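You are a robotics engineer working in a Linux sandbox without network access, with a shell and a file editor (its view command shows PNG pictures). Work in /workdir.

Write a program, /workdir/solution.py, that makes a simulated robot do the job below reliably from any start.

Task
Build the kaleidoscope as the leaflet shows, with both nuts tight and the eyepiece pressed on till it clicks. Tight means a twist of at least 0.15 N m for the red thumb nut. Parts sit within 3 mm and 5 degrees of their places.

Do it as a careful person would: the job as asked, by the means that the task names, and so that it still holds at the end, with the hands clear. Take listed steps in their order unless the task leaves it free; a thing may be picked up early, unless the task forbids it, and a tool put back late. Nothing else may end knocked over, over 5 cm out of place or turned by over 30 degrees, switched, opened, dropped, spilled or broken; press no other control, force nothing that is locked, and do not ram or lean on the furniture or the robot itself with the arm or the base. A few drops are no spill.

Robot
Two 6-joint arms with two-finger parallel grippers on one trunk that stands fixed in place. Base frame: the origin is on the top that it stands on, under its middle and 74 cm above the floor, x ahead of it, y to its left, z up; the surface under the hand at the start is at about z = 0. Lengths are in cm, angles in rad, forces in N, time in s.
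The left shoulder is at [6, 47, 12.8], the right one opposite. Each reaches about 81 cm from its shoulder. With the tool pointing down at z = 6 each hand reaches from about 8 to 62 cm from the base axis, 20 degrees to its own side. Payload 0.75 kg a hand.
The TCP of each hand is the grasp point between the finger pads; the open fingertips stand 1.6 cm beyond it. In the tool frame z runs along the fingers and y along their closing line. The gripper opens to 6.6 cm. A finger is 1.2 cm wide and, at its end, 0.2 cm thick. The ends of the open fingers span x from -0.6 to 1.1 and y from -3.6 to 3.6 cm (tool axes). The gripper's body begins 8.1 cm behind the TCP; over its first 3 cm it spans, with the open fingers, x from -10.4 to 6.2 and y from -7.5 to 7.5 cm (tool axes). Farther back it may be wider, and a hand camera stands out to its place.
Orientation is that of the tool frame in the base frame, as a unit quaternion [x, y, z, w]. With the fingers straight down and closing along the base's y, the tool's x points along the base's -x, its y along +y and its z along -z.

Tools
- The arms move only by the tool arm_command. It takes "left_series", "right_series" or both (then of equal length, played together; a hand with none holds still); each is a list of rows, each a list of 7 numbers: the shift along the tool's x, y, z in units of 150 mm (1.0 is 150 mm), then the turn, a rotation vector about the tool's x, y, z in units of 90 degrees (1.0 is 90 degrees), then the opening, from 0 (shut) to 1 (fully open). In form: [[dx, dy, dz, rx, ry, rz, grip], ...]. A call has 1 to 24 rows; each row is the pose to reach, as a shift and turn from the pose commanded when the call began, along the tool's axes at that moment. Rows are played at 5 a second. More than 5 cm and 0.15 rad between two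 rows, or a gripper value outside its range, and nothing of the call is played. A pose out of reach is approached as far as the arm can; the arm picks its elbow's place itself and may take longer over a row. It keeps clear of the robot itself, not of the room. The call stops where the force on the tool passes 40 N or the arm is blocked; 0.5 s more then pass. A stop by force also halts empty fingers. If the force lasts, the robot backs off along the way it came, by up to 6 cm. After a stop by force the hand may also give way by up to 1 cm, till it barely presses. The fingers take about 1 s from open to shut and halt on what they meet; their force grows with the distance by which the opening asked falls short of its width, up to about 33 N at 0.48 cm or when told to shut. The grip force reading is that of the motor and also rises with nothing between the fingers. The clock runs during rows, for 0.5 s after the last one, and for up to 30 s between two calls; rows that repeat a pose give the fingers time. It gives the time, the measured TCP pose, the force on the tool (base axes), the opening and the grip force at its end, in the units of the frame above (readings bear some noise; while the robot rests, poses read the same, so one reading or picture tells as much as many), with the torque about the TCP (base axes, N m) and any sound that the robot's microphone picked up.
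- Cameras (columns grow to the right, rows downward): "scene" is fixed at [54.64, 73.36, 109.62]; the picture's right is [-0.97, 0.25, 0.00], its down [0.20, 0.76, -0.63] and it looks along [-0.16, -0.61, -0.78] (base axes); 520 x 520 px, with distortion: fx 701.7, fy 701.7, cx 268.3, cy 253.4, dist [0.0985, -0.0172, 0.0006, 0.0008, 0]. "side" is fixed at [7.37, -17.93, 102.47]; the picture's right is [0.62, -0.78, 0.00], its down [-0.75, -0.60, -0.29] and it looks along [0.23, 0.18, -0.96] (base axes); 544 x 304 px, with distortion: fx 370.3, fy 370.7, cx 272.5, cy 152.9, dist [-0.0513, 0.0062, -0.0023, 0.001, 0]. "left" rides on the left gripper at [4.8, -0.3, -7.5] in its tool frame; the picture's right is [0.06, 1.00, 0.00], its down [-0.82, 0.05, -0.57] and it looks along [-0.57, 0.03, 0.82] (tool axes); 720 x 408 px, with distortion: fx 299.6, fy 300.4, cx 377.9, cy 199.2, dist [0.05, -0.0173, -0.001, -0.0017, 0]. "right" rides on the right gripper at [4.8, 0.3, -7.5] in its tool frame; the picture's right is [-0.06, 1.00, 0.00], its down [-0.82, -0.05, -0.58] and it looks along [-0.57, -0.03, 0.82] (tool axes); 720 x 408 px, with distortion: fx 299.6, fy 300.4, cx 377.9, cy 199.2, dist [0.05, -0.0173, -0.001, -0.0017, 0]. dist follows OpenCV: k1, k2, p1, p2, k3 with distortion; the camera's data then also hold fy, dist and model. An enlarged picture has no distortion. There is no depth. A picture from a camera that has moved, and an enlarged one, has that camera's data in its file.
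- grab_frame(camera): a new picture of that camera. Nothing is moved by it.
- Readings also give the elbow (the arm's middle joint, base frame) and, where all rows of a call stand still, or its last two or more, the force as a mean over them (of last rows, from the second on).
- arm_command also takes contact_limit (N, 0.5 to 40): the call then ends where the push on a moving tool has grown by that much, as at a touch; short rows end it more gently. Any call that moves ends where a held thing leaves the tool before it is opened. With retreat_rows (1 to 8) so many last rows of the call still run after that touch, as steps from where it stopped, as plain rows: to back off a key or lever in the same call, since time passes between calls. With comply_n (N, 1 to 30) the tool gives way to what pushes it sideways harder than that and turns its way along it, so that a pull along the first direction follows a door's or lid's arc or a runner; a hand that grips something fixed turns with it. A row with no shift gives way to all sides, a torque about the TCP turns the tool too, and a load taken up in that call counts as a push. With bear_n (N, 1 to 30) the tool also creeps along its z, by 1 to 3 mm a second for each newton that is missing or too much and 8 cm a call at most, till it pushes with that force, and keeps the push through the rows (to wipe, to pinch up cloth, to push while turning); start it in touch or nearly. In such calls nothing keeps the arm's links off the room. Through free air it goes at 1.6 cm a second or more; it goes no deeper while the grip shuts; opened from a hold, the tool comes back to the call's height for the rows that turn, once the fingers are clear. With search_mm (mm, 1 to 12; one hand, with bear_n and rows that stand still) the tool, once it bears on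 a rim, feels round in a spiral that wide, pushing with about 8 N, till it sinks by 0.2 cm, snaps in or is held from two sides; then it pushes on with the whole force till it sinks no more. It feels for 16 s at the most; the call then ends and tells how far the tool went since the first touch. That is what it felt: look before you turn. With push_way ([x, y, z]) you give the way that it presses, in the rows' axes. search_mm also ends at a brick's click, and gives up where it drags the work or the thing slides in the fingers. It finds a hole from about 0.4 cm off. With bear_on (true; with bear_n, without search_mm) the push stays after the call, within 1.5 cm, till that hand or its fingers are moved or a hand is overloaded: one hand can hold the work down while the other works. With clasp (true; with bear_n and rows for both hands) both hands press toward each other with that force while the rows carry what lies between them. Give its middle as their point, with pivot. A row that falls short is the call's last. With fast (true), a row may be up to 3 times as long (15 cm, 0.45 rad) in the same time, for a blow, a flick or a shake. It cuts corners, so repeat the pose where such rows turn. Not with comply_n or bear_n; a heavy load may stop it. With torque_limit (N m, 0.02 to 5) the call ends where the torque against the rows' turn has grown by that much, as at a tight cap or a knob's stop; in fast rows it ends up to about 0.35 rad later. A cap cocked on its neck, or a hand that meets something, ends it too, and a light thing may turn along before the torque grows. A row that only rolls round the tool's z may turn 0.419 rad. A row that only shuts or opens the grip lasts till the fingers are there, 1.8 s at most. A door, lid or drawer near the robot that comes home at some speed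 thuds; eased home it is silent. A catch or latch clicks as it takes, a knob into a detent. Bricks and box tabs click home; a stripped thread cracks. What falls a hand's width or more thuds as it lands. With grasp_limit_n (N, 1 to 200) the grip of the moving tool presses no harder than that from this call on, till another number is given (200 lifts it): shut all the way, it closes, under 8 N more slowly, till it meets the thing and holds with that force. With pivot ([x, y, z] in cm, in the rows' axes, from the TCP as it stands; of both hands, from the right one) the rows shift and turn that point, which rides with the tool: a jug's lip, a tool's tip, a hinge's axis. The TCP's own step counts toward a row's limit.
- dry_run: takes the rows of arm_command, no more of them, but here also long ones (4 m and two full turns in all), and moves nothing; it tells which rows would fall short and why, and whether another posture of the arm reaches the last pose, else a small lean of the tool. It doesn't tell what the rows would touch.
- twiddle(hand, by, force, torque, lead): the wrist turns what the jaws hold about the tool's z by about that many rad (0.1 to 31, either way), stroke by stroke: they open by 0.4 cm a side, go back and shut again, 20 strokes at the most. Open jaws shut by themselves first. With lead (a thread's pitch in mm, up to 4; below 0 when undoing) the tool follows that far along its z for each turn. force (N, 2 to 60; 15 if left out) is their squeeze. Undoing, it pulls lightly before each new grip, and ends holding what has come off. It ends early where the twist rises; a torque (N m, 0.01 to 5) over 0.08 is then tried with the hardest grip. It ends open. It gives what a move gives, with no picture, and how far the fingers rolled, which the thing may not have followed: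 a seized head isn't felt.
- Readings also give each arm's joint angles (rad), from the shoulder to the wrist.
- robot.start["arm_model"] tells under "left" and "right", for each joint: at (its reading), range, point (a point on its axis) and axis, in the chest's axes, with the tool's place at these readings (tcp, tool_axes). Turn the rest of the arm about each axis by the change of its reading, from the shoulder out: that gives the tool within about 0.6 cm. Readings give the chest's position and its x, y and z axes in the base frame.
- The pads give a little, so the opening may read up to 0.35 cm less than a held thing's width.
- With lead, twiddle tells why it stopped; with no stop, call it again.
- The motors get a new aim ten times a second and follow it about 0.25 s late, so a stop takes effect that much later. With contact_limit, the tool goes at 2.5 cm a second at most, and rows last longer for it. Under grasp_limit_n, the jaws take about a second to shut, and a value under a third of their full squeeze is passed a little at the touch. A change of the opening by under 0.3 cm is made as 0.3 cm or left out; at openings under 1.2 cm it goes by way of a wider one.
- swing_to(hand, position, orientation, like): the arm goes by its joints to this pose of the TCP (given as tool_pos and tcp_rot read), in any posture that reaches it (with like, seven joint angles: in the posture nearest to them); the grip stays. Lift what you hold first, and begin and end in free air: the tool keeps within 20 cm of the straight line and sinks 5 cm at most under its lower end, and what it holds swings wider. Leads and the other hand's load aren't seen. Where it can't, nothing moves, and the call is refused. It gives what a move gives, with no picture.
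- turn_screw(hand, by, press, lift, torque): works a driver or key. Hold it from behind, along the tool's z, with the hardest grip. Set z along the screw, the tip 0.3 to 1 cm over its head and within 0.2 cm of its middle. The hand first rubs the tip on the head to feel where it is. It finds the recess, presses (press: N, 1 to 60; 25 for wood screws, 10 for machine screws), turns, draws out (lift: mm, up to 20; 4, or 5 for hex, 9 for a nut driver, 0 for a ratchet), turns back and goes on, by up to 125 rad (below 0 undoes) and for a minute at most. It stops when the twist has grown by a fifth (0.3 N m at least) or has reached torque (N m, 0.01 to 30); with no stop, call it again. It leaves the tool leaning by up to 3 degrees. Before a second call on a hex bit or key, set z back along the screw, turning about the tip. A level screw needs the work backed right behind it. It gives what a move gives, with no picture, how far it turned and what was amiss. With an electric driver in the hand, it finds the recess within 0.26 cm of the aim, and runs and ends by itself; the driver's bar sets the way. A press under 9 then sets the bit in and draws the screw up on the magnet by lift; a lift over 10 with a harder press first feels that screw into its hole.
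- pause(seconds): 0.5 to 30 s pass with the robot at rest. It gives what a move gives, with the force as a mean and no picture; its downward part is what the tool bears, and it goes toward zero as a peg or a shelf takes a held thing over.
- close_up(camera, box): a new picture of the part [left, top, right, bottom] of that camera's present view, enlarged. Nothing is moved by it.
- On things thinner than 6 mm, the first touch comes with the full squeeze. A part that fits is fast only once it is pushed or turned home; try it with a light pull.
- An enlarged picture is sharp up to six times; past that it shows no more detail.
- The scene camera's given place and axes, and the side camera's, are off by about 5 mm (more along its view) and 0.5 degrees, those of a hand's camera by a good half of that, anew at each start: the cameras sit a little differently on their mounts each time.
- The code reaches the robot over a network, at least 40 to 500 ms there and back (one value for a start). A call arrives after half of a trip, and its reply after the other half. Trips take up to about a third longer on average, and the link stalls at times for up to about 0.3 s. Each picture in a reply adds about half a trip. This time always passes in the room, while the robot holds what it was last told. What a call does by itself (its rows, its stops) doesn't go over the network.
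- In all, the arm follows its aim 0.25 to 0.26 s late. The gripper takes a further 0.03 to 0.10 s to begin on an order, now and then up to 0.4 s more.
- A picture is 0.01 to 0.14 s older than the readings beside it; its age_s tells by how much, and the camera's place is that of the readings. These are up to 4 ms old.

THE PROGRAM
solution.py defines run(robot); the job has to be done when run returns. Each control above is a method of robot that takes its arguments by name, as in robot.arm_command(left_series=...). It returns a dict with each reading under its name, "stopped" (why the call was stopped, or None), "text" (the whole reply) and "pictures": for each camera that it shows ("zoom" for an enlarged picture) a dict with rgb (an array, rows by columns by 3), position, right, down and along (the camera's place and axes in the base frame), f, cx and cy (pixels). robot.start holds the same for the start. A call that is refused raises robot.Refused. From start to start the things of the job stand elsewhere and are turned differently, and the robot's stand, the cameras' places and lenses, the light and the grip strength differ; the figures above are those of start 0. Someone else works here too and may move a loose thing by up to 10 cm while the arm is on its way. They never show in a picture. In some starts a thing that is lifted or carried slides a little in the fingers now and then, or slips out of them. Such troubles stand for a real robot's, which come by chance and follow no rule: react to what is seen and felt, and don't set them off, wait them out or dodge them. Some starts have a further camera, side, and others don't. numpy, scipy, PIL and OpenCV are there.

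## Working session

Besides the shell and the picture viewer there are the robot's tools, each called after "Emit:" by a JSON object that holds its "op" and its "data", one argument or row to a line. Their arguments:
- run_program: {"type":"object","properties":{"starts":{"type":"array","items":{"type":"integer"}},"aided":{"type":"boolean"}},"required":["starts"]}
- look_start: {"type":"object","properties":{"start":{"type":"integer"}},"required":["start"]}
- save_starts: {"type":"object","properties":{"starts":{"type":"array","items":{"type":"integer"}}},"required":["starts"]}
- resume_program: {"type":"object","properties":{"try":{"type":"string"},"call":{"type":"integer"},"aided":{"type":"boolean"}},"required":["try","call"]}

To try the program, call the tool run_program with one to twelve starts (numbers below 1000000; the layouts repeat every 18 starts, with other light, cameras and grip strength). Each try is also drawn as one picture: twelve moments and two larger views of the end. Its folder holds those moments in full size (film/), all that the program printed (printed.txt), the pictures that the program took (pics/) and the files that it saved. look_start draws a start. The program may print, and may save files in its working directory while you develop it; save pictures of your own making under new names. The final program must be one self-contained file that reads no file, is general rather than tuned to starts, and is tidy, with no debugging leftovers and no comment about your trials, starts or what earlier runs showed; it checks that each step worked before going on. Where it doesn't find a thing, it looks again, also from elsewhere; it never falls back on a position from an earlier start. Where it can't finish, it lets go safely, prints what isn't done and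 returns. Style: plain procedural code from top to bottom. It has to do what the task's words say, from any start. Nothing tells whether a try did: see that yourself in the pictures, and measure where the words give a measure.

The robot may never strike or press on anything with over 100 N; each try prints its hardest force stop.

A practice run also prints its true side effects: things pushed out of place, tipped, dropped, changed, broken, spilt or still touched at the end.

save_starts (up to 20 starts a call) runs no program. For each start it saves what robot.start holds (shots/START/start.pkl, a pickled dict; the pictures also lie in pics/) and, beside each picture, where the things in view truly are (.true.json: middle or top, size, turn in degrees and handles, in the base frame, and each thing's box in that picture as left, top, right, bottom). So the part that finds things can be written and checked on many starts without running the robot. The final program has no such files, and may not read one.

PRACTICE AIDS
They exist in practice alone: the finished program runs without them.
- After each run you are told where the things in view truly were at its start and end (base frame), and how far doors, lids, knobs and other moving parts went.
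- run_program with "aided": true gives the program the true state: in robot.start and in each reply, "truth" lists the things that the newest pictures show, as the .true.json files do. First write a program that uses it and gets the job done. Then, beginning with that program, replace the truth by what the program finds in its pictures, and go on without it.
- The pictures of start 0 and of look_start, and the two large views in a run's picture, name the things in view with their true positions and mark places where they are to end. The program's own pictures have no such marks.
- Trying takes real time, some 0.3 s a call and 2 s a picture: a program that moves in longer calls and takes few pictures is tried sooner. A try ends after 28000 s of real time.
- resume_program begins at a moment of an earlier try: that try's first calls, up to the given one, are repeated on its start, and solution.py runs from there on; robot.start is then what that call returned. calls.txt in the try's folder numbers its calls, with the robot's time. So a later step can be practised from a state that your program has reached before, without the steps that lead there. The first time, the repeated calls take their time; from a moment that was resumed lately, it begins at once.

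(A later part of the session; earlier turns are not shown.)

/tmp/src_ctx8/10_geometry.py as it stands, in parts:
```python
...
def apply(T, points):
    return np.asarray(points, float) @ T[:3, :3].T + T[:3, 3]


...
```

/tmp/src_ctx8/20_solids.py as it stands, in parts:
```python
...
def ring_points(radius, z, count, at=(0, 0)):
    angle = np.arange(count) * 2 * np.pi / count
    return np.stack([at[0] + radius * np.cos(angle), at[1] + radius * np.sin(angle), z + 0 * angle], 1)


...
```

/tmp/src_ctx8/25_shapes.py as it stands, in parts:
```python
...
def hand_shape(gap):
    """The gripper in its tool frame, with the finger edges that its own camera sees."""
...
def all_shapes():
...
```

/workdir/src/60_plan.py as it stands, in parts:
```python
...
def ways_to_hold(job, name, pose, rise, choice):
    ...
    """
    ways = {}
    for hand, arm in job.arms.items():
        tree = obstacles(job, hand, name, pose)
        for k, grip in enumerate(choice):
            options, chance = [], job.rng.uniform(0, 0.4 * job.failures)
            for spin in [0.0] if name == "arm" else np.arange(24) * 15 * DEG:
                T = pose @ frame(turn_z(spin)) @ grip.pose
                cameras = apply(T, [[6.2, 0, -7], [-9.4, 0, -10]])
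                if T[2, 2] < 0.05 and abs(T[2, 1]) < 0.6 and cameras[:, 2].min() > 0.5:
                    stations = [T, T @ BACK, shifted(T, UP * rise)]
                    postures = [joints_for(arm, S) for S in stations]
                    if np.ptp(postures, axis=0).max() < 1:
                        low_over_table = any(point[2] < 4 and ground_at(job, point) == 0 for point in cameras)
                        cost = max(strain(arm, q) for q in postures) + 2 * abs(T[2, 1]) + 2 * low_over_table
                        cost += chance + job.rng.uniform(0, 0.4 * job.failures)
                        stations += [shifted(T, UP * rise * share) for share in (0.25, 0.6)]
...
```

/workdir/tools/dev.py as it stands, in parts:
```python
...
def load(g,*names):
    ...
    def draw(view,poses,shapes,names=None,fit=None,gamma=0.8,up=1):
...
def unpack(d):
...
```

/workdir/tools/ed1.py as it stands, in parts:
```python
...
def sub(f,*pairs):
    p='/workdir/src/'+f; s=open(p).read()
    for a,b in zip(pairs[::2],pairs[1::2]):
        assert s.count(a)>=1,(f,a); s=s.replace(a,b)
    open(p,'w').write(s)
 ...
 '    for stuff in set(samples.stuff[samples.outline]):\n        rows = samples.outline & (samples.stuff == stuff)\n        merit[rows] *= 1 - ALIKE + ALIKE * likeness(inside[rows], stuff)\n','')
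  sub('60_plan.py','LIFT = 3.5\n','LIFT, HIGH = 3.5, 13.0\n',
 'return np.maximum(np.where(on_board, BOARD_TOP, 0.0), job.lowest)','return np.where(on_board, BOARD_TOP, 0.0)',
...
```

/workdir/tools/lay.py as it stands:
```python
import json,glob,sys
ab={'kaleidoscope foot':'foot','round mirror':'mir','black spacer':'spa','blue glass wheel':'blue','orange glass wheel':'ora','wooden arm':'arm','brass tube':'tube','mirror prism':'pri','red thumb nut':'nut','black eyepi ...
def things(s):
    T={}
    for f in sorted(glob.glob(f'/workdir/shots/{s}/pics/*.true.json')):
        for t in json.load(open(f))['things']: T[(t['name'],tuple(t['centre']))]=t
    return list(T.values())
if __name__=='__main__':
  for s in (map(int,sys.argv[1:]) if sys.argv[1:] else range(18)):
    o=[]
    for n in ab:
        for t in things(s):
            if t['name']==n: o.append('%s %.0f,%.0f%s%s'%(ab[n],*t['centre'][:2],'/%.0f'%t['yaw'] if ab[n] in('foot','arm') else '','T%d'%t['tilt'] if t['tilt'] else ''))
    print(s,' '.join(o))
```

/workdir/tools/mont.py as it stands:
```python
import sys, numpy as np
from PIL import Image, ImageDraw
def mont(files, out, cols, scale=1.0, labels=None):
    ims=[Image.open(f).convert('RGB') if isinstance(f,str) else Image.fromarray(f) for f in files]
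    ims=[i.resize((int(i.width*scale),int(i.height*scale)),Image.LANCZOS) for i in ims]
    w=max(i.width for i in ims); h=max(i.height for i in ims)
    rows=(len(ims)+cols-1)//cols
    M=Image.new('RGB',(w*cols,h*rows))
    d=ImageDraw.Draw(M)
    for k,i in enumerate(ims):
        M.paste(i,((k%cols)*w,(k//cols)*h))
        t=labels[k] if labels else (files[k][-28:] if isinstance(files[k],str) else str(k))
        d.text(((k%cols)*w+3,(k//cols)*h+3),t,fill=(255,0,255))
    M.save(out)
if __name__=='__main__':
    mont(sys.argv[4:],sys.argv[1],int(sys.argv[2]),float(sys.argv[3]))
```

```bash
cd /workdir && sed -n 43,50p runs/024_start7/log.txt | cut -c1-260; sed -n 222,232p runs/024_start7/log.txt | cut -c1-260; cat src/25_shapes.py; cat tools/sv2.py
```

```text
 394 #196      sight d16 left 1   mirror 0.82/25 mm[-0.   1.3 -0.6] deg[-0.2 -0.2 -0. ]
 399 #200       settle False 4 [ 0.2 -3.   6.2]
 399 #200         trail mm[-0.6 -0.8  5.9] dq[ 0.  -1.   0.8 -0.3 -0.5  0.4] drift[0. 0. 0. 0. 0. 0.] F [4.8, -4.4, 12.0] T [-0.36, 0.13, -0.06] gap 5.47
 399 #200         trail mm[-0.3 -1.3  6. ] dq[-0.  -0.8  0.3 -0.3 -0.2  0.4] drift[ 0.  -0.4  0.3 -0.1 -0.2  0.1] F [-8.3, 6.7, 8.0] T [-0.47, -0.09, -0.03] gap 5.47
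 399 #200         trail mm[-0.2 -1.3  6.1] dq[-0.  -1.   0.7 -0.2 -0.5  0.4] drift[ 0.  -0.7  0.4 -0.2 -0.2  0.3] F [-6.0, 4.1, 10.4] T [-0.4, 0.09, -0.1] gap 5.47
 399 #200         trail mm[ 0.2 -3.   6.2] dq[-0.1 -0.5 -0.1 -0.2 -0.2  0.2] drift[ 0.  -1.   0.6 -0.3 -0.4  0.4] F [-7.7, 5.5, 12.4] T [-0.62, -0.08, -0.1] gap 5.47
 399 #204         trail q [-0.72  1.12  0.51 -0.03  1.5   1.07] d17
 402 #206    pick_up mirror left lean 0 cost 4.2 open 5.5 place None -> True cpu 0.3
1072 #627    is_seated post nut True [-0.04  0.02  0.02] lean 0.6 truth ([26.9, 2.0, 12.5], 63.0, 0, [11.6, 13.4]) foot ([29.7, -4.2, 6.8], 114.0, 0, [1.0, 12.5])
1072 #627   screw_down post nut -> True cpu 2.7
1072 #627  do_step post nut -> True cpu 6.7
1081 #630    plan_move tube -> right lean 60 cost 2.9 open 5.3 place None cpu 0.3
1092 #634      sight d64 right 1   tube 0.83/35 mm[-1.  -0.7  0.1] deg[ 0.1 -0.2  0. ]
1095 #636       settle True 2 [-1.  -0.1 -0.7]
1099 #638        ! arm_command ['stopped in row 6 (right hand): the held thing left the tool; the commanded pose is now the measured one']
1101 #641     LOSE tube [ 50.03 -41.25   5.85] truth ([50.1, -46.4, 2.1], 2.0, 93, [-1.3, 5.5])
1101 #641    pick_up tube right lean 60 cost 2.9 open 5.3 place None -> False cpu 0.2
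1136 #658     look_round d65 7
1159 #668     look_round d66 5
DARK, WALNUT, BRASS, RED, BLUE, ORANGE, FELT, PAPER = range(8)
TIP, FULL_GAP, BOARD_TOP = 1.55, 6.61, 1.0
PAD = np.array([0.4, 0, 1.1])
HOLDERS = ((2.4, 1.59, 3.2, (0, 8.0)), (2.7, 1.9, 2.95, (-3.5, -24.5)))


@lru_cache
def hand_shape(gap):
    """The gripper in its tool frame, with the finger edges that its own camera sees."""
    shape = new_shape()
    for side in (-1, 1):
        def corner(back, near, outer):
            return [0.91 + 0.195 * back if near else -0.11 - 0.355 * back,
                    side * (gap / 2 + (0.11 + 0.44 * back if outer else 0.097 * back)), TIP - back]
        inner, outer, near, far = [0, -side, -0.1], [0, side, 0.44], [1, 0, 0.2], [-1, 0, 0.36]
        add_line(shape, corner(0, 1, 0), corner(0, 0, 0), inner, UP)
        add_line(shape, corner(0, 1, 1), corner(3.3, 1, 1), near, outer)
        add_line(shape, corner(0, 0, 0), corner(4.5, 0, 0), far, inner)
        add_line(shape, corner(0, 1, 0), corner(3, 1, 0), near, inner)
        wedge = [corner(back, n, o) for back in (0, 5) for n in (0, 1) for o in (0, 1)]
        add_solid(shape, np.array(wedge + [corner(7, 0, 0), [-2.6, side * (gap / 2 + 2.35), TIP - 7]]))
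        root = [[x, side * (gap / 2 + y), z] for x, z in ((2.0, -3.7), (2.55, -4.9), (2.5, -5.6), (2.25, -8.2), (-2.2, -8.2), (-2.9, -5.6))
                for y in (0.097 * (TIP - z), 2.35)]
        add_solid(shape, np.array(root))
    for low, high in (([-2.3, -7.5, -10.8], [2.3, 7.5, -8.0]), ([-3.2, -3.6, -22], [3.2, 3.6, -10.8]), ([2.3, -1.4, -9.8], [6.2, 1.4, -7.0])):
        add_solid(shape, box_corners(low, high))
    add_solid(shape, np.array([[x, y, z] for y in (-2.4, 2.4) for x, z in ((-9.4, -10), (-10.7, -12.5), (-7.5, -14.5), (-3, -14), (-3, -12))]))
    shape.cloud = np.vstack([((solid.corners + solid.corners[:, None]) / 2)[np.triu_indices(len(solid.corners))] for solid in shape.solids])
    return shape


@lru_cache
def bar_shape(half_width, length):
    shape = new_shape()
    add_box(shape, [-half_width, -half_width, 0], [half_width, half_width, length], None, spacing=2.5)
    return shape


def foot_shape():
    shape = new_shape()
    add_box(shape, [-9.8, -6.5, 0.28], [9.8, 6.5, 2.6], WALNUT)
    add_circle(shape, 1.96, 2.6, [0, 1], [-1, 0], (0.2, 0))
    add_lathe(shape, [(0.29, 2.6), (0.29, 9.24), (0.19, 9.34), (0, 9.34)], BRASS, (-4.02, 0), unseen=(1,))
    add_lathe(shape, [(1.6, 2.6), (1.6, 3.01), (1.09, 3.31), (1.09, 8.83)], BRASS, (6.8, 0))
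    add_box(shape, [2.81, -1.385, 8.83], [8.27, 1.385, 9.2], BRASS)
    add_box(shape, [6.227, -0.573, 9.2], [7.373, 0.573, 10.4], BRASS, floor=False)
    add_lathe(shape, [(0.3, 10.4), (0.3, 11.47), (0.2, 11.57), (0, 11.57)], BRASS, (6.8, 0), unseen=(1,))
    return shape


def lathe_shape(profile, stuff, unseen=()):
    shape = new_shape()
    add_lathe(shape, profile, stuff, unseen=unseen)
    return shape


def wheel_shape(stuff):
    shape = lathe_shape([(0, 0), (5.68, 0), (5.68, 0.38), (5.62, 0.45), (1.0, 0.45)], stuff, unseen=(1, 2))
    add_lathe(shape, [(1.0, 0.45), (1.0, 2.0), (0.4, 2.0), (0.33, 1.9)], BRASS)
    add_circle(shape, 1.0, 0.45, [0, 1], [1, 0])
    return shape


def mirror_shape():
    shape = lathe_shape([(0, 0), (1.8, 0), (1.9, 0.1), (1.9, 1.78), (1.8, 1.9), (0, 1.9)], BRASS, unseen=(1,))
    add_circle(shape, 1.65, 1.9, [0, 1], [0, 1])
    return shape


def arm_shape():
    shape = new_shape()
    add_box(shape, [-5.6, -2.6, 0.03], [5.6, 2.6, 1.39], WALNUT)
    add_circle(shape, 1.85, 1.39, [0, 1], [-1, 0], (-3.0, 0))
    for quarter in range(4):
        R = turn_z(quarter * np.pi / 2)
        add_line(shape, R @ [0.64, -0.64, 1.39] + [3.6, 0, 0], R @ [0.64, 0.64, 1.39] + [3.6, 0, 0], UP, -R[:, 0])
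    return shape


def prism_shape():
    shape = lathe_shape([(0, 9.9), (1.43, 9.9), (1.43, 11.25), (0, 11.25)], DARK)
    add_lathe(shape, [(0, 0), (1.43, 0), (1.43, 1.35), (0, 1.35)], DARK)
    corners = ring_points(1.42, 0, 3)
    for a, b, c in zip(corners, np.roll(corners, -1, 0), np.roll(corners, -2, 0)):
        add_line(shape, a + UP * 1.35, a + UP * 9.9, -c, -b)
        add_line(shape, a + UP * 11.78, b + UP * 11.78, UP, -c)
    add_solid(shape, np.vstack([corners, corners + UP * 11.78]))
    shape.cloud = np.vstack([shape.cloud] + [ring_points(1.42, z, 6) for z in np.arange(1.8, 12, 0.7)])
    return shape


def slab_shape():
    shape = new_shape()
    add_box(shape, [-25, -30, 0], [25, 30, BOARD_TOP], FELT, floor=False, spacing=5)
    return shape


def board_shape():
    """The board with its two holder rings; x runs away from the robot."""
    shape = new_shape()
    shape.edges = slab_shape().edges
    for outer, inner, top, at in HOLDERS:
        add_circle(shape, outer, top, [1, 0], [0, 1], at)
        rims = [ring_points(radius, z, 40, at) for radius in (outer, inner) for z in (1.2, 2.2, top)]
        shape.cloud = np.vstack([shape.cloud] + rims + [ring_points(radius, top, 40, at) for radius in np.arange(inner + 0.1, outer, 0.1)])
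        for k in range(0, 40, 4):
            add_solid(shape, np.vstack([rim[[k, k - 4]] for rim in rims]))
    return shape


def leaflet_shape():
    """The leaflet that leans on the far half of the board, in the board's frame."""
    shape = new_shape()
    low, high, face = np.array([5.05, 0, 1.1]), np.array([19.1, 0, 27.5]), [-0.88, 0, 0.47]
    across = np.array([0, 21.0, 0])
    for side in (-1, 1):
        add_line(shape, low + side * across, high + side * across, face, [1, side, -0.5])
    add_line(shape, low - across, low + across, face, [0.4, 0, -1])
    add_line(shape, high - across, high + across, face, [1, 0, 0])
    add_solid(shape, np.array([end + side * across for end in (low, high, [24.4, 0, 1.1]) for side in (-1, 1)]), PAPER)
    shape.cloud = np.array([a + (high - a) * share + side * across for a in (low, np.array([24.4, 0, 1.1]))
                            for share in np.linspace(0, 1, 26) for side in np.linspace(-1, 1, 30 if a is low else 4)])
    return shape


def all_shapes():
    nut = lathe_shape([(0, 0), (0.7, 0), (0.7, 0.55), (1.2, 0.55), (1.2, 1.58), (1.085, 1.8), (0, 1.8)], RED)
    return {
        "board": board_shape(), "leaflet": leaflet_shape(), "foot": foot_shape(),
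        "mirror": mirror_shape(), "arm": arm_shape(), "prism": prism_shape(),
        "blue wheel": wheel_shape(BLUE), "orange wheel": wheel_shape(ORANGE), "axle nut": nut, "post nut": nut,
        "spacer": lathe_shape([(0.33, 0.08), (0.41, 0), (0.9, 0), (0.9, 1.8), (0.41, 1.8), (0.33, 1.72)], DARK),
        "eyepiece": lathe_shape([(0, 0), (2.15, 0), (2.15, 1.6), (1.8, 2.3), (0.45, 2.3), (0.45, 2.0)], DARK),
        "tube": lathe_shape([(0, 0), (1.66, 0), (1.77, 0.1), (1.77, 3.2), (2.19, 3.2), (2.19, 3.8), (1.79, 3.8), (1.79, 10.8),
                             (1.6, 10.8), (1.5, 10.6)], BRASS, unseen=(1,))}


def part(stuff, host, x, z, entry, width, holds, hold_x=0.0, short=0.0, leeway=(0.4, 0.03), thread=0.0):
    """A part's seat lies at x, z in its host. It meets the host entry above the seat and is let go short of it.

    It is gripped across width at hold_x, at one height from above and another from below. Seated, it may lean and
    shift by leeway. A nut has the length thread left to go when it first stands on its screw.
    """
    return SimpleNamespace(stuff=stuff, host=host, seat=frame(None, [x, 0, z]), entry=entry, width=width, holds=holds,
                           hold_x=hold_x, short=short, leeway=leeway, thread=thread)


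PARTS = {
    "spacer": part(DARK, "foot", -4.02, 2.6, 6.74, 1.8, (1.0, 0.8), short=0.15),
    "mirror": part(BRASS, "foot", 0.2, 1.9, 0.7, 3.8, (1.45, 0.5), short=0.15),
    "blue wheel": part(BLUE, "foot", -4.02, 4.4, 4.94, 2.0, (1.35, 1.35), leeway=(1.0, 0.03)),
    "orange wheel": part(ORANGE, "foot", -4.02, 6.4, 2.94, 2.0, (1.35, 1.35), leeway=(1.0, 0.03)),
    "axle nut": part(RED, "foot", -4.02, 8.45, 0.9, 2.4, (1.15, 0.95), short=0.47, thread=0.6),
    "arm": part(WALNUT, "foot", 3.2, 9.2, 1.2, 5.2, (0.75, 0.75), hold_x=3.3, leeway=((0.4, 0.4, 2.0), 0.04)),
    "post nut": part(RED, "foot", 6.8, 10.62, 0.95, 2.4, (1.15, 0.95), short=0.47, thread=0.6),
    "tube": part(BRASS, "arm", -3.0, -1.8, 3.2, 3.56, (5.8, 5.8), leeway=(0.5, 0.06)),
    "prism": part(DARK, "tube", 0, 0.3, 10.5, 2.86, (10.9, 0.6), short=1.15, leeway=(0.5, 0.05)),
    "eyepiece": part(DARK, "tube", 0, 10.8, 1.3, 4.3, (1.1, 0.9), short=0.1)}
SMALL = ("spacer", "mirror", "axle nut", "post nut", "eyepiece")
ROUND = SMALL + ("blue wheel", "orange wheel", "tube")
FINDING_ORDER = ("orange wheel", "blue wheel", "arm", "tube", "axle nut", "post nut", "eyepiece", "prism", "spacer", "mirror")
from dev import *
load(globals(),'00','10','20','25','30','40','45','50')
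shapes=all_shapes(); ims=[]
for a in sys.argv[1:]:
    run,n,ks=a.split(':'); d=pickle.load(open(glob.glob('/workdir/runs/%s/d%03d_*'%(run,int(n)))[0],'rb'))
    for k in ks:
        v=unpack(d['views'][int(k)]); P=d.get('after',d.get('poses')); im=draw(v,P,shapes,d.get('names',[]))
        cv2.putText(im,'%s %s %s'%(run[9:],n,v.holder),(4,16),0,.6,(255,255,0),2); ims.append(im)
mont(ims,'/workdir/view/sv.png',2,1)
```

```bash
cd /workdir && ./py tools/sv2.py 024_start0:62:0 024_start0:63:0 024_start7:72:0 024_start7:75:0 024_start7:17:01 && echo ok
```

```text
ok
```

View /workdir/view/sv.png

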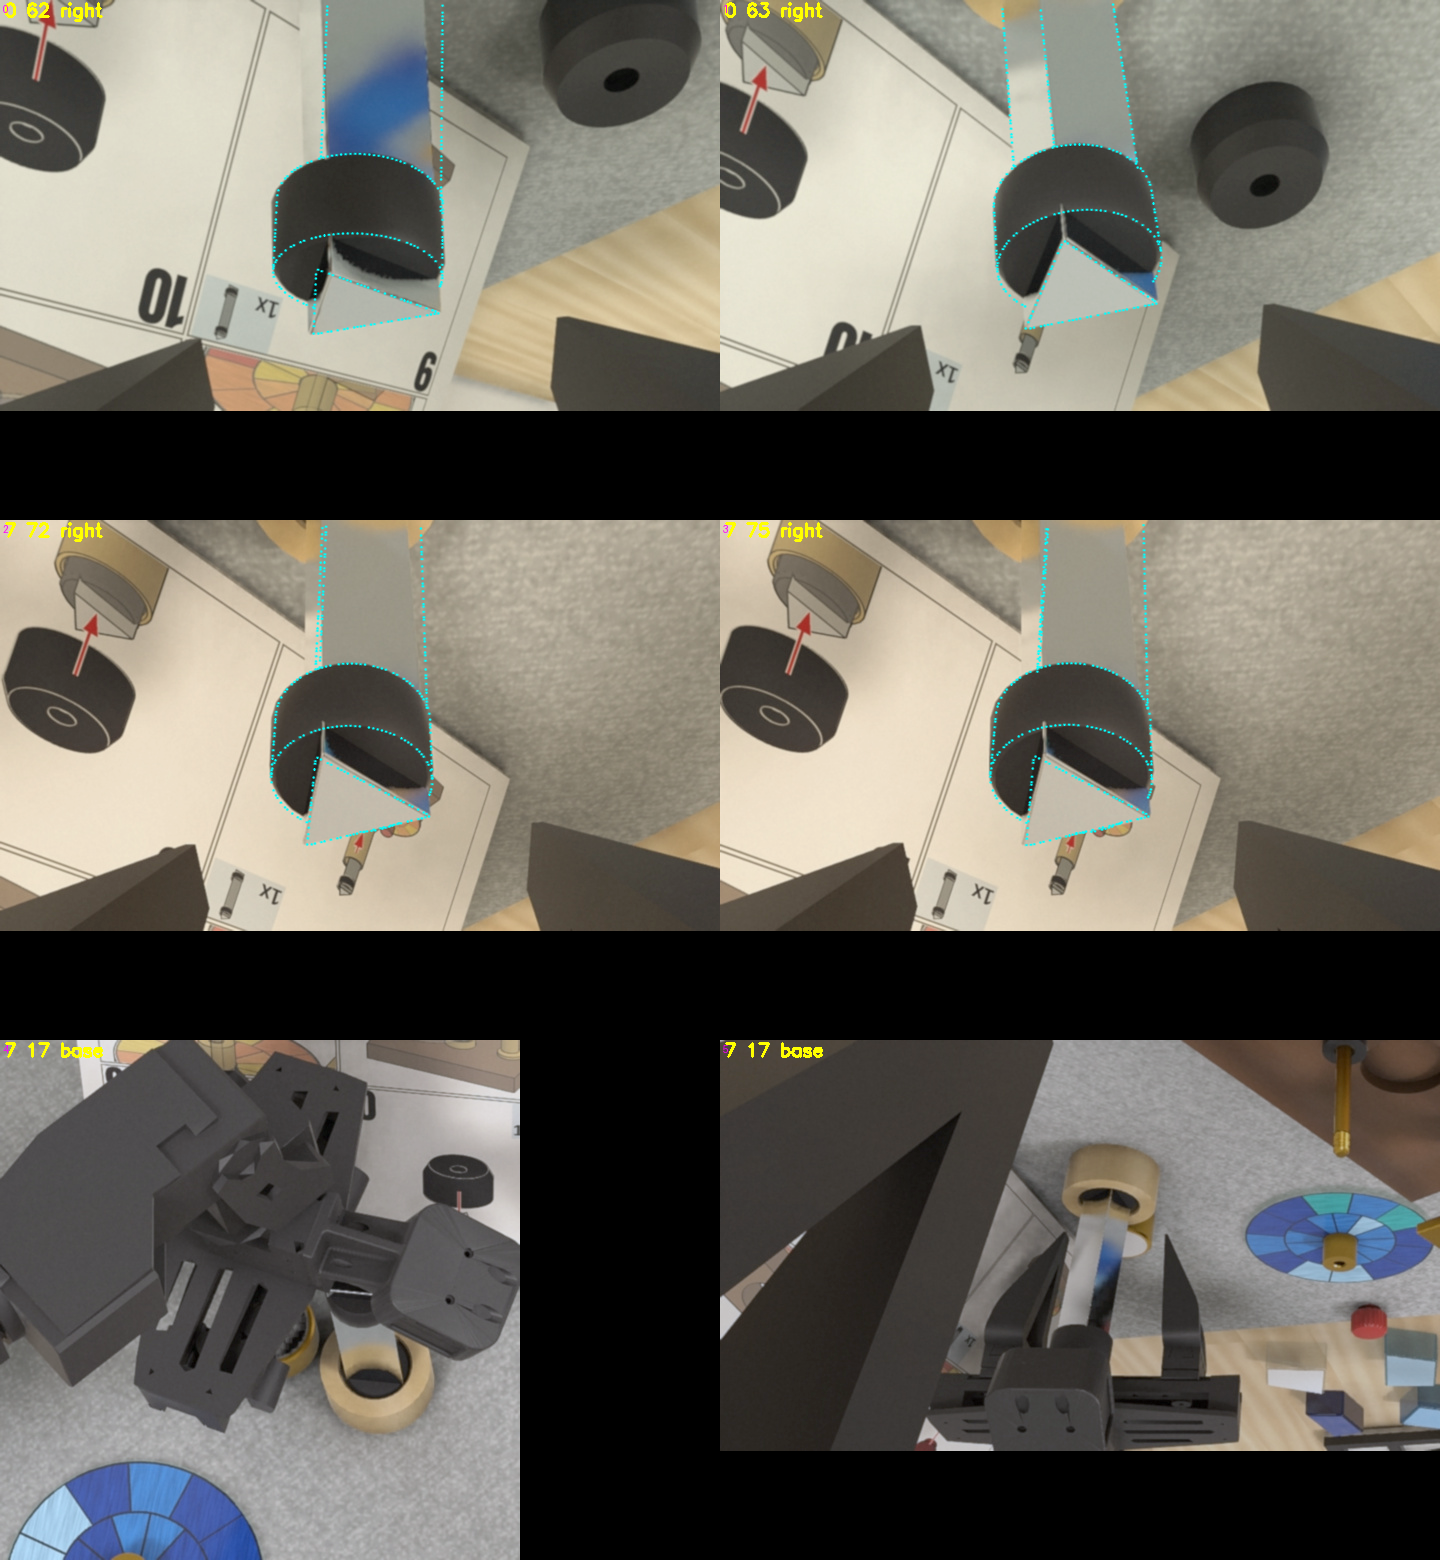

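```bash
cd /workdir && cat > /tmp/a.py <<'EOF'
from dev import *
load(globals(),'00','10','20','25','30','40','45','50')
shapes=all_shapes()
d=pickle.load(open(glob.glob('/workdir/runs/024_start7/d017_*')[0],'rb'))
P=d['poses']
print(P['left'][:3,3],P['mirror'][:3,3],P['prism'][:3,3])
top=apply(P['prism'],np.vstack([[0,0,11.78],ring_points(1.42,11.78,3)]))
print(apply(inv(P['left']),top))
ims=[]
hs=hand_shape(5.5)
for v in d['views']:
    v=unpack(v); im=draw(v,P,shapes,['prism'])
    C=P[v.holder]@v.mount
    for s in hs.solids:
        pts=apply(inv(C)@P['left'],s.corners); uv=pts[:,:2]/pts[:,2:]*v.f+v.centre
        if (pts[:,2]>1).all(): cv2.polylines(im,[cv2.convexHull(uv.astype(np.int32))],True,(255,0,0),1)
    ims.append(im)
mont(ims,'/workdir/view/sv.png',2,1)
EOF
./py /tmp/a.py
```

```text
[48.805  8.036  4.167] [48.977  8.724  1.02 ] [47.439  3.784  1.063]
[[-4.526 -0.093 -8.656]
 [-3.521 -1.096 -8.674]
 [-5.897 -0.461 -8.651]
 [-4.159  1.279 -8.641]]
```

View /workdir/view/sv.png

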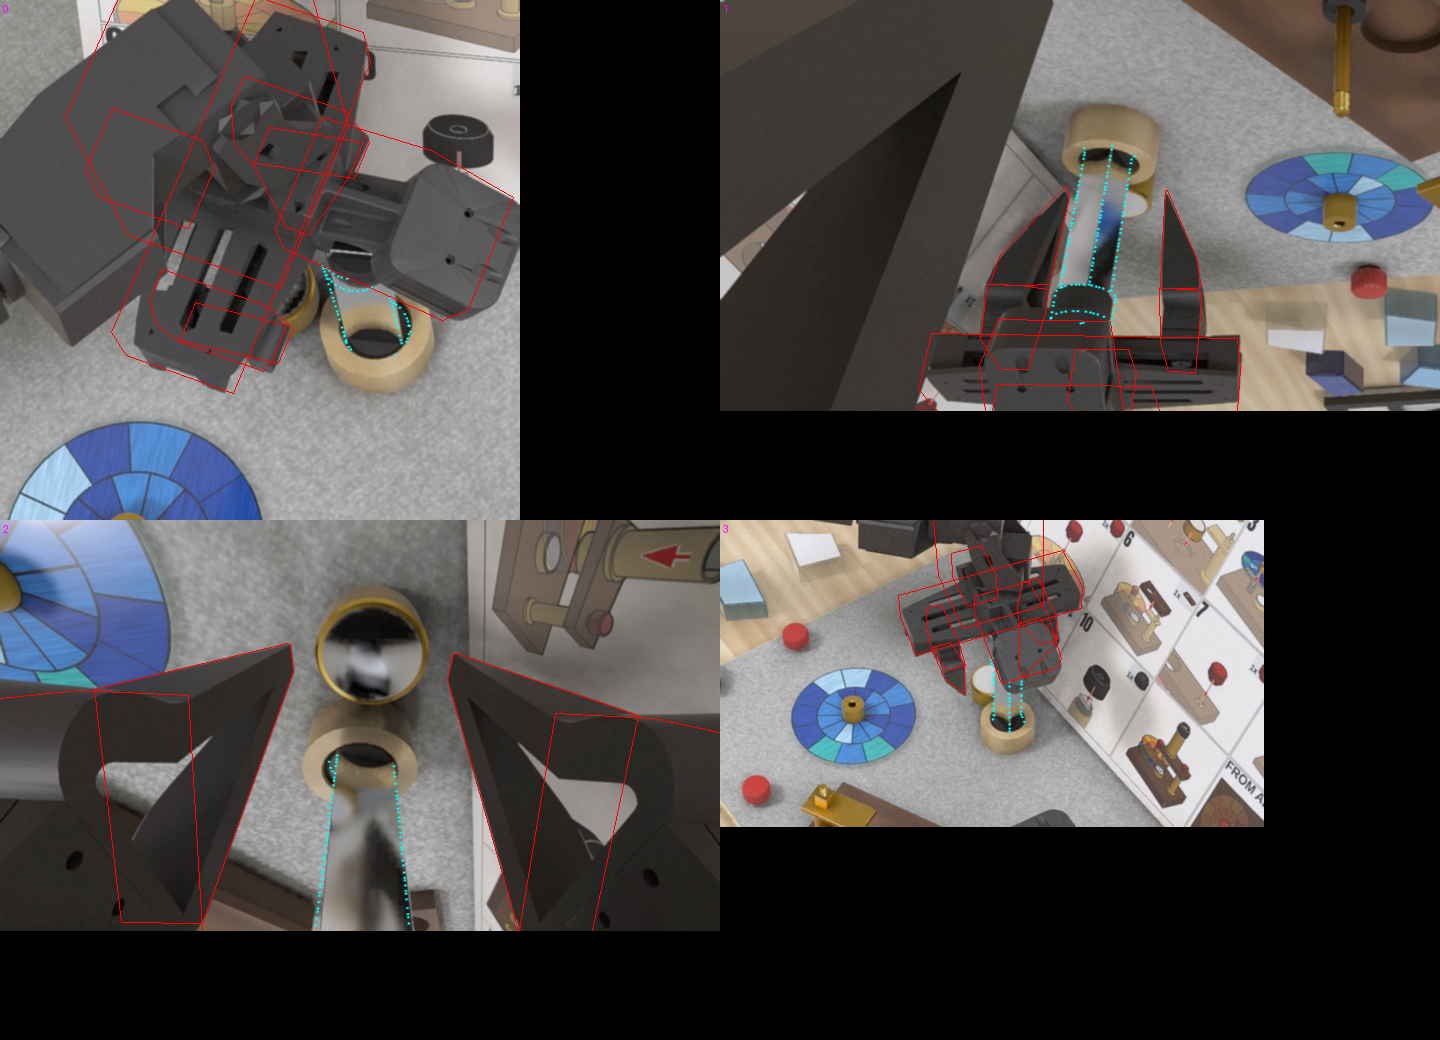

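```bash
cd /workdir && cat tools/p1.py && ./py tools/p1.py 0 1 2 3 4 5 6 7 8 9 10 11 12 13 14 15 16 17 > /tmp/p_before.txt 2>&1; tail -12 /tmp/p_before.txt | cut -c1-200
```

```text
from dev import *
from lay import things
load(globals(),'00','10','20','25','30','40','45','50','55','60','62','70')
TRUE={'spacer':'black spacer','mirror':'round mirror','blue wheel':'blue glass wheel','orange wheel':'orange glass wheel','arm':'wooden arm','tube':'brass tube','prism':'mirror prism','axle nut':'red thumb nut','post nut':'red thumb nut','eyepiece':'black eyepiece'}
def fake(k):
    s=pickle.load(open(f'shots/{k}/start.pkl','rb')); th=things(k)
    job=SimpleNamespace(arms={h:new_arm(s,h) for h in HANDS},poses={'base':np.eye(4)},shapes=all_shapes(),seats={},clicked=False,mounts={},failures=0,rng=np.random.default_rng(0))
    take_readings(job,s)
    g=lambda n:[t for t in th if n in t['name']]
    b=g('board')[0]; job.poses['board']=job.poses['leaflet']=frame(turn_z((b['yaw']+90)*DEG),[*b['centre'][:2],0]); f=g('foot')[0]; job.poses['foot']=frame(turn_z(f['yaw']*DEG),[*f['centre'][:2],1])
    for n,tn in TRUE.items():
        t=g(tn)[n=='post nut']; H=job.shapes[n].cloud[:,2].max()
        job.poses[n]=frame(turn_z(t['yaw']*DEG)@turn_y(t['tilt']*DEG),t['centre'])@frame(None,[0,0,-H/2])
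    for h,arm in job.arms.items():
        job.mounts[h]=arm.read_mount; T=looking_pose(job,h,job.poses['foot'][:3,3]+UP*7,(-80 if h=='left' else 80)*DEG,33*DEG,44); set_reading(job,h,T)
    return job
if __name__=='__main__':
  for k in map(int,sys.argv[1:]):
    job=fake(k); o=[]; t0=time.time()
    for n in PARTS:
        s=n+':'
        for hop in range(4):
            m=plan_move(job,n)
            if m is None: s+=' NONE'; break
            s+=' %s%.0f(%.1f)%s'%(m.hand[0],np.arccos(np.clip(-m.grip[2,2],-1,1))/DEG,m.cost,'' if m.place is None else '>%d,%d/%d'%(*m.place[:2,3],lean_of(m.place)/DEG))
            if m.place is None: break
            job.poses[n]=m.place
        job.poses[n]=seat_of(job,n); o.append(s)
    print(k,'%.0fs'%(time.time()-t0),'; '.join(o),flush=True)
6 4s spacer: l0(1.4); mirror: l0(1.9); blue wheel: l0(1.9); orange wheel: r0(1.9); axle nut: r0(1.3); arm: r0(2.1); post nut: r0(1.3); tube: r0(1.6); prism: r30(1.9); eyepiece: l30(2.3)
7 3s spacer: l15(3.4); mirror: l0(4.2); blue wheel: r30(4.4); orange wheel: r0(1.7); axle nut: l30(2.3); arm: r0(2.4); post nut: l0(1.3); tube: r75(2.9); prism: r30(2.2); eyepiece: l30(2.1)
8 3s spacer: l30(2.9); mirror: r0(1.7); blue wheel: l15(3.2); orange wheel: r0(1.9); axle nut: l15(1.9); arm: r0(2.1); post nut: r0(1.1); tube: r75(3.1); prism: r30(2.1); eyepiece: l45(2.9)
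9 6s spacer: l90(9.4)>9,8/90 l60(4.2); mirror: l0(1.6); blue wheel: l0(1.8); orange wheel: r15(3.1); axle nut: r90(9.4); arm: r0(2.1); post nut: r15(2.7); tube: r15(1.8); prism: l30(1.9); eyepiece: l1
10 4s spacer: l15(2.2); mirror: l15(3.3); blue wheel: l0(1.8); orange wheel: r0(2.1); axle nut: l0(1.4); arm: r0(2.1); post nut: r0(1.1); tube: r15(1.7); prism: l30(2.0); eyepiece: l15(1.7)
11 4s spacer: l0(1.2); mirror: l0(1.5); blue wheel: l0(1.7); orange wheel: r15(3.1); axle nut: l0(1.2); arm: r0(2.1); post nut: l15(1.9); tube: r15(1.8); prism: l30(2.0); eyepiece: l15(1.7)
12 4s spacer: l0(1.2); mirror: r0(2.6); blue wheel: l0(1.8); orange wheel: r0(2.5); axle nut: l0(1.2); arm: r0(2.1); post nut: l15(2.2); tube: r15(1.7); prism: l30(2.0); eyepiece: l15(1.9)
13 4s spacer: l0(1.2); mirror: l15(2.8); blue wheel: l0(1.7); orange wheel: r15(3.2); axle nut: l0(1.5); arm: r0(2.1); post nut: r90(5.9); tube: r60(2.6); prism: l30(1.9); eyepiece: l15(1.6)
14 4s spacer: l15(2.0); mirror: l15(2.5); blue wheel: l15(3.0); orange wheel: r0(2.2); axle nut: r15(1.6); arm: r0(2.1); post nut: r0(1.1); tube: r15(1.7); prism: r30(2.2); eyepiece: l30(2.3)
15 4s spacer: l0(1.2); mirror: r15(2.8); blue wheel: l0(1.8); orange wheel: r15(3.1); axle nut: l15(1.7); arm: r0(2.1); post nut: r0(1.2); tube: r60(2.6); prism: l30(1.9); eyepiece: l15(1.7)
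16 4s spacer: l0(1.6); mirror: l0(2.5); blue wheel: l0(1.9); orange wheel: r0(2.0); axle nut: r15(1.7); arm: r0(2.1); post nut: r0(1.4); tube: r0(1.6); prism: r30(1.9); eyepiece: l30(2.3)
17 4s spacer: l15(2.2); mirror: l0(2.1); blue wheel: l0(1.7); orange wheel: r15(3.1); axle nut: r15(1.8); arm: r0(2.1); post nut: r15(1.6); tube: r15(1.8); prism: l30(1.9); eyepiece: l15(1.6)
```

```bash
cd /workdir && cat > /tmp/e.py <<'EOF'
from ed1 import sub
sub('25_shapes.py','((-9.4, -10), (-10.7, -12.5), (-7.5, -14.5), (-3, -14), (-3, -12))','((-9.8, -9.8), (-11, -12.5), (-7.5, -14.5), (-3, -14), (-2.3, -8))')
sub('60_plan.py','[-9.4, 0, -10]','[-9.8, 0, -9.8]')
EOF
cd tools && ../py /tmp/e.py; cd ..; ./py tools/p1.py 0 1 2 3 4 5 6 7 8 9 10 11 12 13 14 15 16 17 > /tmp/p_after.txt 2>&1; ./py - <<'EOF'
for a,b in zip(open('/tmp/p_before.txt'),open('/tmp/p_after.txt')):
    k=a.split()[0]
    for x,y in zip(a.strip().split(' ',2)[2].split('; '),b.strip().split(' ',2)[2].split('; ')):
        if x!=y: print(k,x,'=>',y.split(':')[1])
EOF
```

```text
4 arm: r0(2.3) =>  r0(2.5)
6 post nut: r0(1.3) =>  r15(1.6)
7 spacer: l15(3.4) =>  l30(4.2)
7 mirror: l0(4.2) =>  l30(5.0)>10,-18/0 r0(1.5)
8 mirror: r0(1.7) =>  r0(1.9)
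8 post nut: r0(1.1) =>  r0(1.2)
10 spacer: l15(2.2) =>  l30(3.2)
10 mirror: l15(3.3) =>  r15(3.4)
13 post nut: r90(5.9) =>  r90(6.2)
15 mirror: r15(2.8) =>  l15(3.3)
16 post nut: r0(1.4) =>  r15(1.6)
```

```bash
cd /workdir && grep -c "settle False" runs/024_*/log.txt | tr '\n' ' '; echo; for s in 0 1 6 10 12 15 16 17; do grep -A1 "settle False" runs/024_start$s/log.txt | cut -c1-170 | sed "s/^/$s: /"; done; echo; for s in 0 1 6 7 10 12 15 16 17; do echo "== $s"; grep -B1 -E " wring (left|right)" runs/024_start$s/log.txt | grep -v "^--" | cut -c1-130 | grep went; grep -E "push [0-9]+ " runs/024_start$s/log.txt | tail -1 | cut -c1-120; done
```

```text
runs/024_start0/log.txt:0 runs/024_start1/log.txt:0 runs/024_start10/log.txt:0 runs/024_start12/log.txt:0 runs/024_start15/log.txt:2 runs/024_start16/log.txt:0 runs/024_start17/log.txt:0 runs/024_start6/log.txt:0 runs/024_start7/log.txt:1 runs/024_start9/log.txt:1 
15:  513 #281       settle False 5 [-0.6 -0.1 -4.7]
15:  513 #281         trail mm[ 0.6 -0.2 -1.9] dq[-0.  -0.   0.4 -0.  -0.5 -0.2] drift[ 0.3 -0.5 -0.2 -0.4  0.4  0.6] F [2.4, 4.3, 1.4] T [-0.1, 0.13, 0.0] gap 1.94
15: --
15:  806 #486       settle False 5 [-0.3  0.4 -4.9]
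15:  806 #486         trail mm[0.2 1.2 5.8] dq[ 0.1 -0.  -1.1 -0.1  0.8 -0. ] drift[ 0.2 -0.8  0.8 -0.1  0.   0.3] F [0.8, 1.2, 3.5] T [-0.09, 0.04, -0.01] gap 2.32

== 0
 752 #418       wring went 2.2 F [-1.1, -1.2, 5.7] T [0.2, -0.03, 0.3] gap 2.23 nut [108.0, -72.0]
 967 #554       wring went 0.9 F [3.5, 2.5, 10.2] T [-0.05, 0.09, 0.26] gap 2.29 nut [-88.0, -73.0]
1194 #694      push 31 [33.97 -7.94 23.04] F [0.3, 1.2, 21.9] T [-0.11, 0.17, 0.0] gap 2.03
== 1
 772 #405       wring went 0.4 F [-0.9, 1.4, 7.8] T [0.01, -0.02, 0.33] gap 2.31 nut [-48.0, -90.0]
1032 #553       wring went 0.6 F [1.0, -0.4, 5.1] T [0.2, -0.19, 0.36] gap 2.27 nut [113.0, -90.0]
1210 #669      push 26 [36.09 -3.31 23.2 ] F [-0.4, -1.0, 13.7] T [0.13, 0.01, -0.05] gap 2.02
== 6
 750 #411       wring went 0.2 F [-1.0, -2.1, 6.5] T [-0.01, -0.09, 0.41] gap 2.24 nut [-95.0, -89.0]
 986 #569       wring went 2.3 F [-1.2, -1.8, 5.3] T [0.15, -0.09, 0.31] gap 2.24 nut [8.0, -91.0]
1176 #694      push 26 [29.07 -4.08 23.25] F [-0.2, 2.5, 17.3] T [0.11, 0.03, -0.07] gap 2.05
== 7
 827 #451       wring went 0.9 F [0.9, 1.7, 3.6] T [0.28, -0.05, 0.33] gap 2.28 nut [0.0, 116.0]
1070 #621       wring went 2.2 F [-2.4, 5.2, 3.8] T [-0.2, -0.07, 0.34] gap 2.28 nut [63.0, 114.0]
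1425 #833      push 26 [29.76 -4.19 23.18] F [2.5, 4.0, 16.7] T [0.09, -0.08, 0.01] gap 2.01
== 10
 790 #457       wring went 2.3 F [-0.3, 0.7, 5.6] T [-0.04, -0.08, 0.29] gap 2.25 nut [157.0, -86.0]
1022 #614       wring went 2.3 F [0.7, 1.4, 6.9] T [-0.08, 0.06, 0.27] gap 2.25 nut [-137.0, -87.0]
1213 #745      push 31 [27.26 -1.61 23.19] F [1.6, 4.1, 19.4] T [0.07, 0.0, -0.02] gap 1.95
== 12
 797 #448       wring went 0.4 F [2.1, -5.8, 9.6] T [0.1, -0.01, 0.36] gap 2.28 nut [-124.0, -88.0]
1049 #597       wring went 0.9 F [-0.7, -3.0, 5.9] T [0.13, -0.17, 0.31] gap 2.24 nut [-66.0, -89.0]
1299 #753      push 26 [29.86 -0.34 23.16] F [0.5, 2.5, 14.4] T [0.11, -0.05, 0.02] gap 1.91
== 15
 723 #427       wring went 2.8 F [-0.4, 0.2, 5.9] T [-0.02, 0.05, 0.32] gap 2.28 nut [-74.0, -89.0]
 950 #580       wring went 1.1 F [0.8, -1.2, 7.8] T [-0.03, 0.06, 0.26] gap 2.28 nut [-177.0, -90.0]
1154 #709      push 31 [29.15  0.08 23.14] F [-0.2, -1.7, 17.0] T [-0.1, -0.04, 0.03] gap 1.98
== 16
 864 #441       wring went 2.3 F [2.2, 2.7, 8.1] T [-0.06, 0.07, 0.36] gap 2.24 nut [-104.0, -88.0]
1108 #577       wring went 0.8 F [2.6, 1.5, 7.1] T [0.05, 0.18, 0.27] gap 2.26 nut [120.0, -89.0]
1317 #703      push 31 [29.96 -4.92 23.29] F [2.7, 4.9, 21.3] T [-0.03, 0.1, -0.04] gap 2.01
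== 17
 771 #407       wring went 1.9 F [1.0, -1.4, 7.5] T [-0.06, 0.05, 0.31] gap 2.25 nut [-56.0, -90.0]
1029 #559       wring went 0.9 F [2.4, 2.9, 7.5] T [0.03, 0.15, 0.3] gap 2.3 nut [-83.0, -91.0]
1235 #688      push 31 [30.39  1.53 23.2 ] F [3.0, -3.8, 20.3] T [-0.04, -0.09, 0.0] gap 2.06
```

```bash
cd /workdir && grep -A11 "settle False" runs/024_start15/log.txt | cut -c1-190; tail -3 runs/024_start15/printed.txt
```

```text
 513 #281       settle False 5 [-0.6 -0.1 -4.7]
 513 #281         trail mm[ 0.6 -0.2 -1.9] dq[-0.  -0.   0.4 -0.  -0.5 -0.2] drift[ 0.3 -0.5 -0.2 -0.4  0.4  0.6] F [2.4, 4.3, 1.4] T [-0.1, 0.13, 0.0] gap 1.94
 513 #281         trail mm[0.5 1.  0.3] dq[-0.   0.4 -0.7  0.1  0.4 -0.3] drift[ 0.3 -0.5 -0.  -0.4  0.2  0.6] F [-2.0, -5.8, -1.8] T [0.01, 0.02, -0.01] gap 1.94
 513 #281         trail mm[1.  0.8 0.3] dq[-0.   0.4 -0.8 -0.1  0.6 -0.2] drift[ 0.3 -0.3 -0.3 -0.4  0.4  0.5] F [1.5, 3.5, -1.0] T [-0.04, 0.06, 0.01] gap 1.94
 513 #281         trail mm[ 1.1  0.6 -3.6] dq[-0.   0.4 -0.1 -0.1 -0.2 -0.2] drift[ 0.3 -0.2 -0.6 -0.4  0.6  0.4] F [3.8, 8.9, 0.5] T [-0.14, 0.02, 0.0] gap 1.94
 513 #281         trail mm[-0.6 -0.1 -4.7] dq[-0.   0.4  0.2  0.2 -0.1  0.1] drift[ 0.3 -0.  -0.6 -0.5  0.5  0.3] F [3.9, 8.1, 0.5] T [-0.02, 0.01, -0.03] gap 1.94
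 513 #285         trail q [ 1.15  0.82  0.81 -0.07  1.28  0.2 ] d26
 515 #286       glide err mm [ 0.8 -0.  -2. ] over seat 2.14 F [2.9, 6.5, 1.8] T [-0.16, 0.09, -0.04] gap 1.94
 516 #287       glide err mm [ 0.9 -0.1  0.6] over seat 1.90 F [0.5, 2.9, 0.2] T [-0.05, 0.08, -0.01] gap 1.94
 517 #288       glide err mm [ 0.5 -0.6 -4.4] over seat -0.00 F [-1.0, -2.4, 2.8] T [-0.11, 0.01, 0.0] gap 1.94
 518 #289       glide err mm [ 0.4 -0.6  1.7] over seat -0.03 F [1.4, 4.8, 4.4] T [-0.13, 0.07, -0.04] gap 1.94
 525 #294      sight d27 right 3   foot 0.83/199 mm[ 0.3 -0.  -0.7] deg[-0.1 -0.1 -0.1] | orange wheel 0.86/73 mm[-0.2  0.1  0.1] deg[-1.3  0.8 -0.1]
--
 806 #486       settle False 5 [-0.3  0.4 -4.9]
 806 #486         trail mm[0.2 1.2 5.8] dq[ 0.1 -0.  -1.1 -0.1  0.8 -0. ] drift[ 0.2 -0.8  0.8 -0.1  0.   0.3] F [0.8, 1.2, 3.5] T [-0.09, 0.04, -0.01] gap 2.32
 806 #486         trail mm[0.5 1.3 3.3] dq[ 0.1 -0.  -0.6 -0.2  0.2 -0. ] drift[ 0.2 -0.8  0.4 -0.1  0.3  0.3] F [0.7, 2.1, 1.3] T [-0.15, 0.06, 0.0] gap 2.32
 806 #486         trail mm[0.5 1.2 3.1] dq[ 0.1  0.  -0.6 -0.1  0.3 -0. ] drift[ 0.3 -0.8  0.2 -0.2  0.4  0.3] F [0.0, -0.9, 0.7] T [-0.12, -0.01, -0.06] gap 2.32
 806 #486         trail mm[0.4 1.  1.3] dq[-0.  -0.1 -0.1  0.1 -0.2  0. ] drift[ 0.3 -0.8 -0.  -0.2  0.5  0.3] F [0.9, 0.5, 1.0] T [-0.06, -0.01, -0.01] gap 2.32
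 806 #486         trail mm[-0.3  0.4 -4.9] dq[ 0.1  0.5  0.1 -0.1 -0.1  0.1] drift[ 0.3 -0.8 -0.1 -0.2  0.4  0.3] F [-2.4, -2.6, -1.2] T [0.14, -0.05, 0.0] gap 2.32
 806 #490         trail q [ 1.06  0.66  0.99 -0.04  1.51  0.03] d48
 808 #491       glide err mm [0.6 0.4 3. ] over seat 0.57 F [2.0, 2.5, 4.3] T [-0.28, 0.08, 0.02] gap 2.32
 812 #495      sight d49 right 3   foot 0.87/177 mm[ 0.5  0.2 -0. ] deg[ 0.3 -0.1  0.2] | post nut 0.78/35 mm[0.3 0.1 0.1] deg[-0.1 -0.5  0.1]
 812 #495       held_in post nut True [-0.01  0.09  0.57] lean 0.7
 816 #497    insert right post nut -> True cpu 1.7
 816 #499     sight d50 right 2   foot 0.87/112 mm[-0.4 -0.1 -0. ] deg[-0.3 -0.1 -0. ] | post nut 0.78/29 mm[ 0.4  0.1 -0.1] deg[-0.3 -0.4 -0. ]
The kaleidoscope is built.
```

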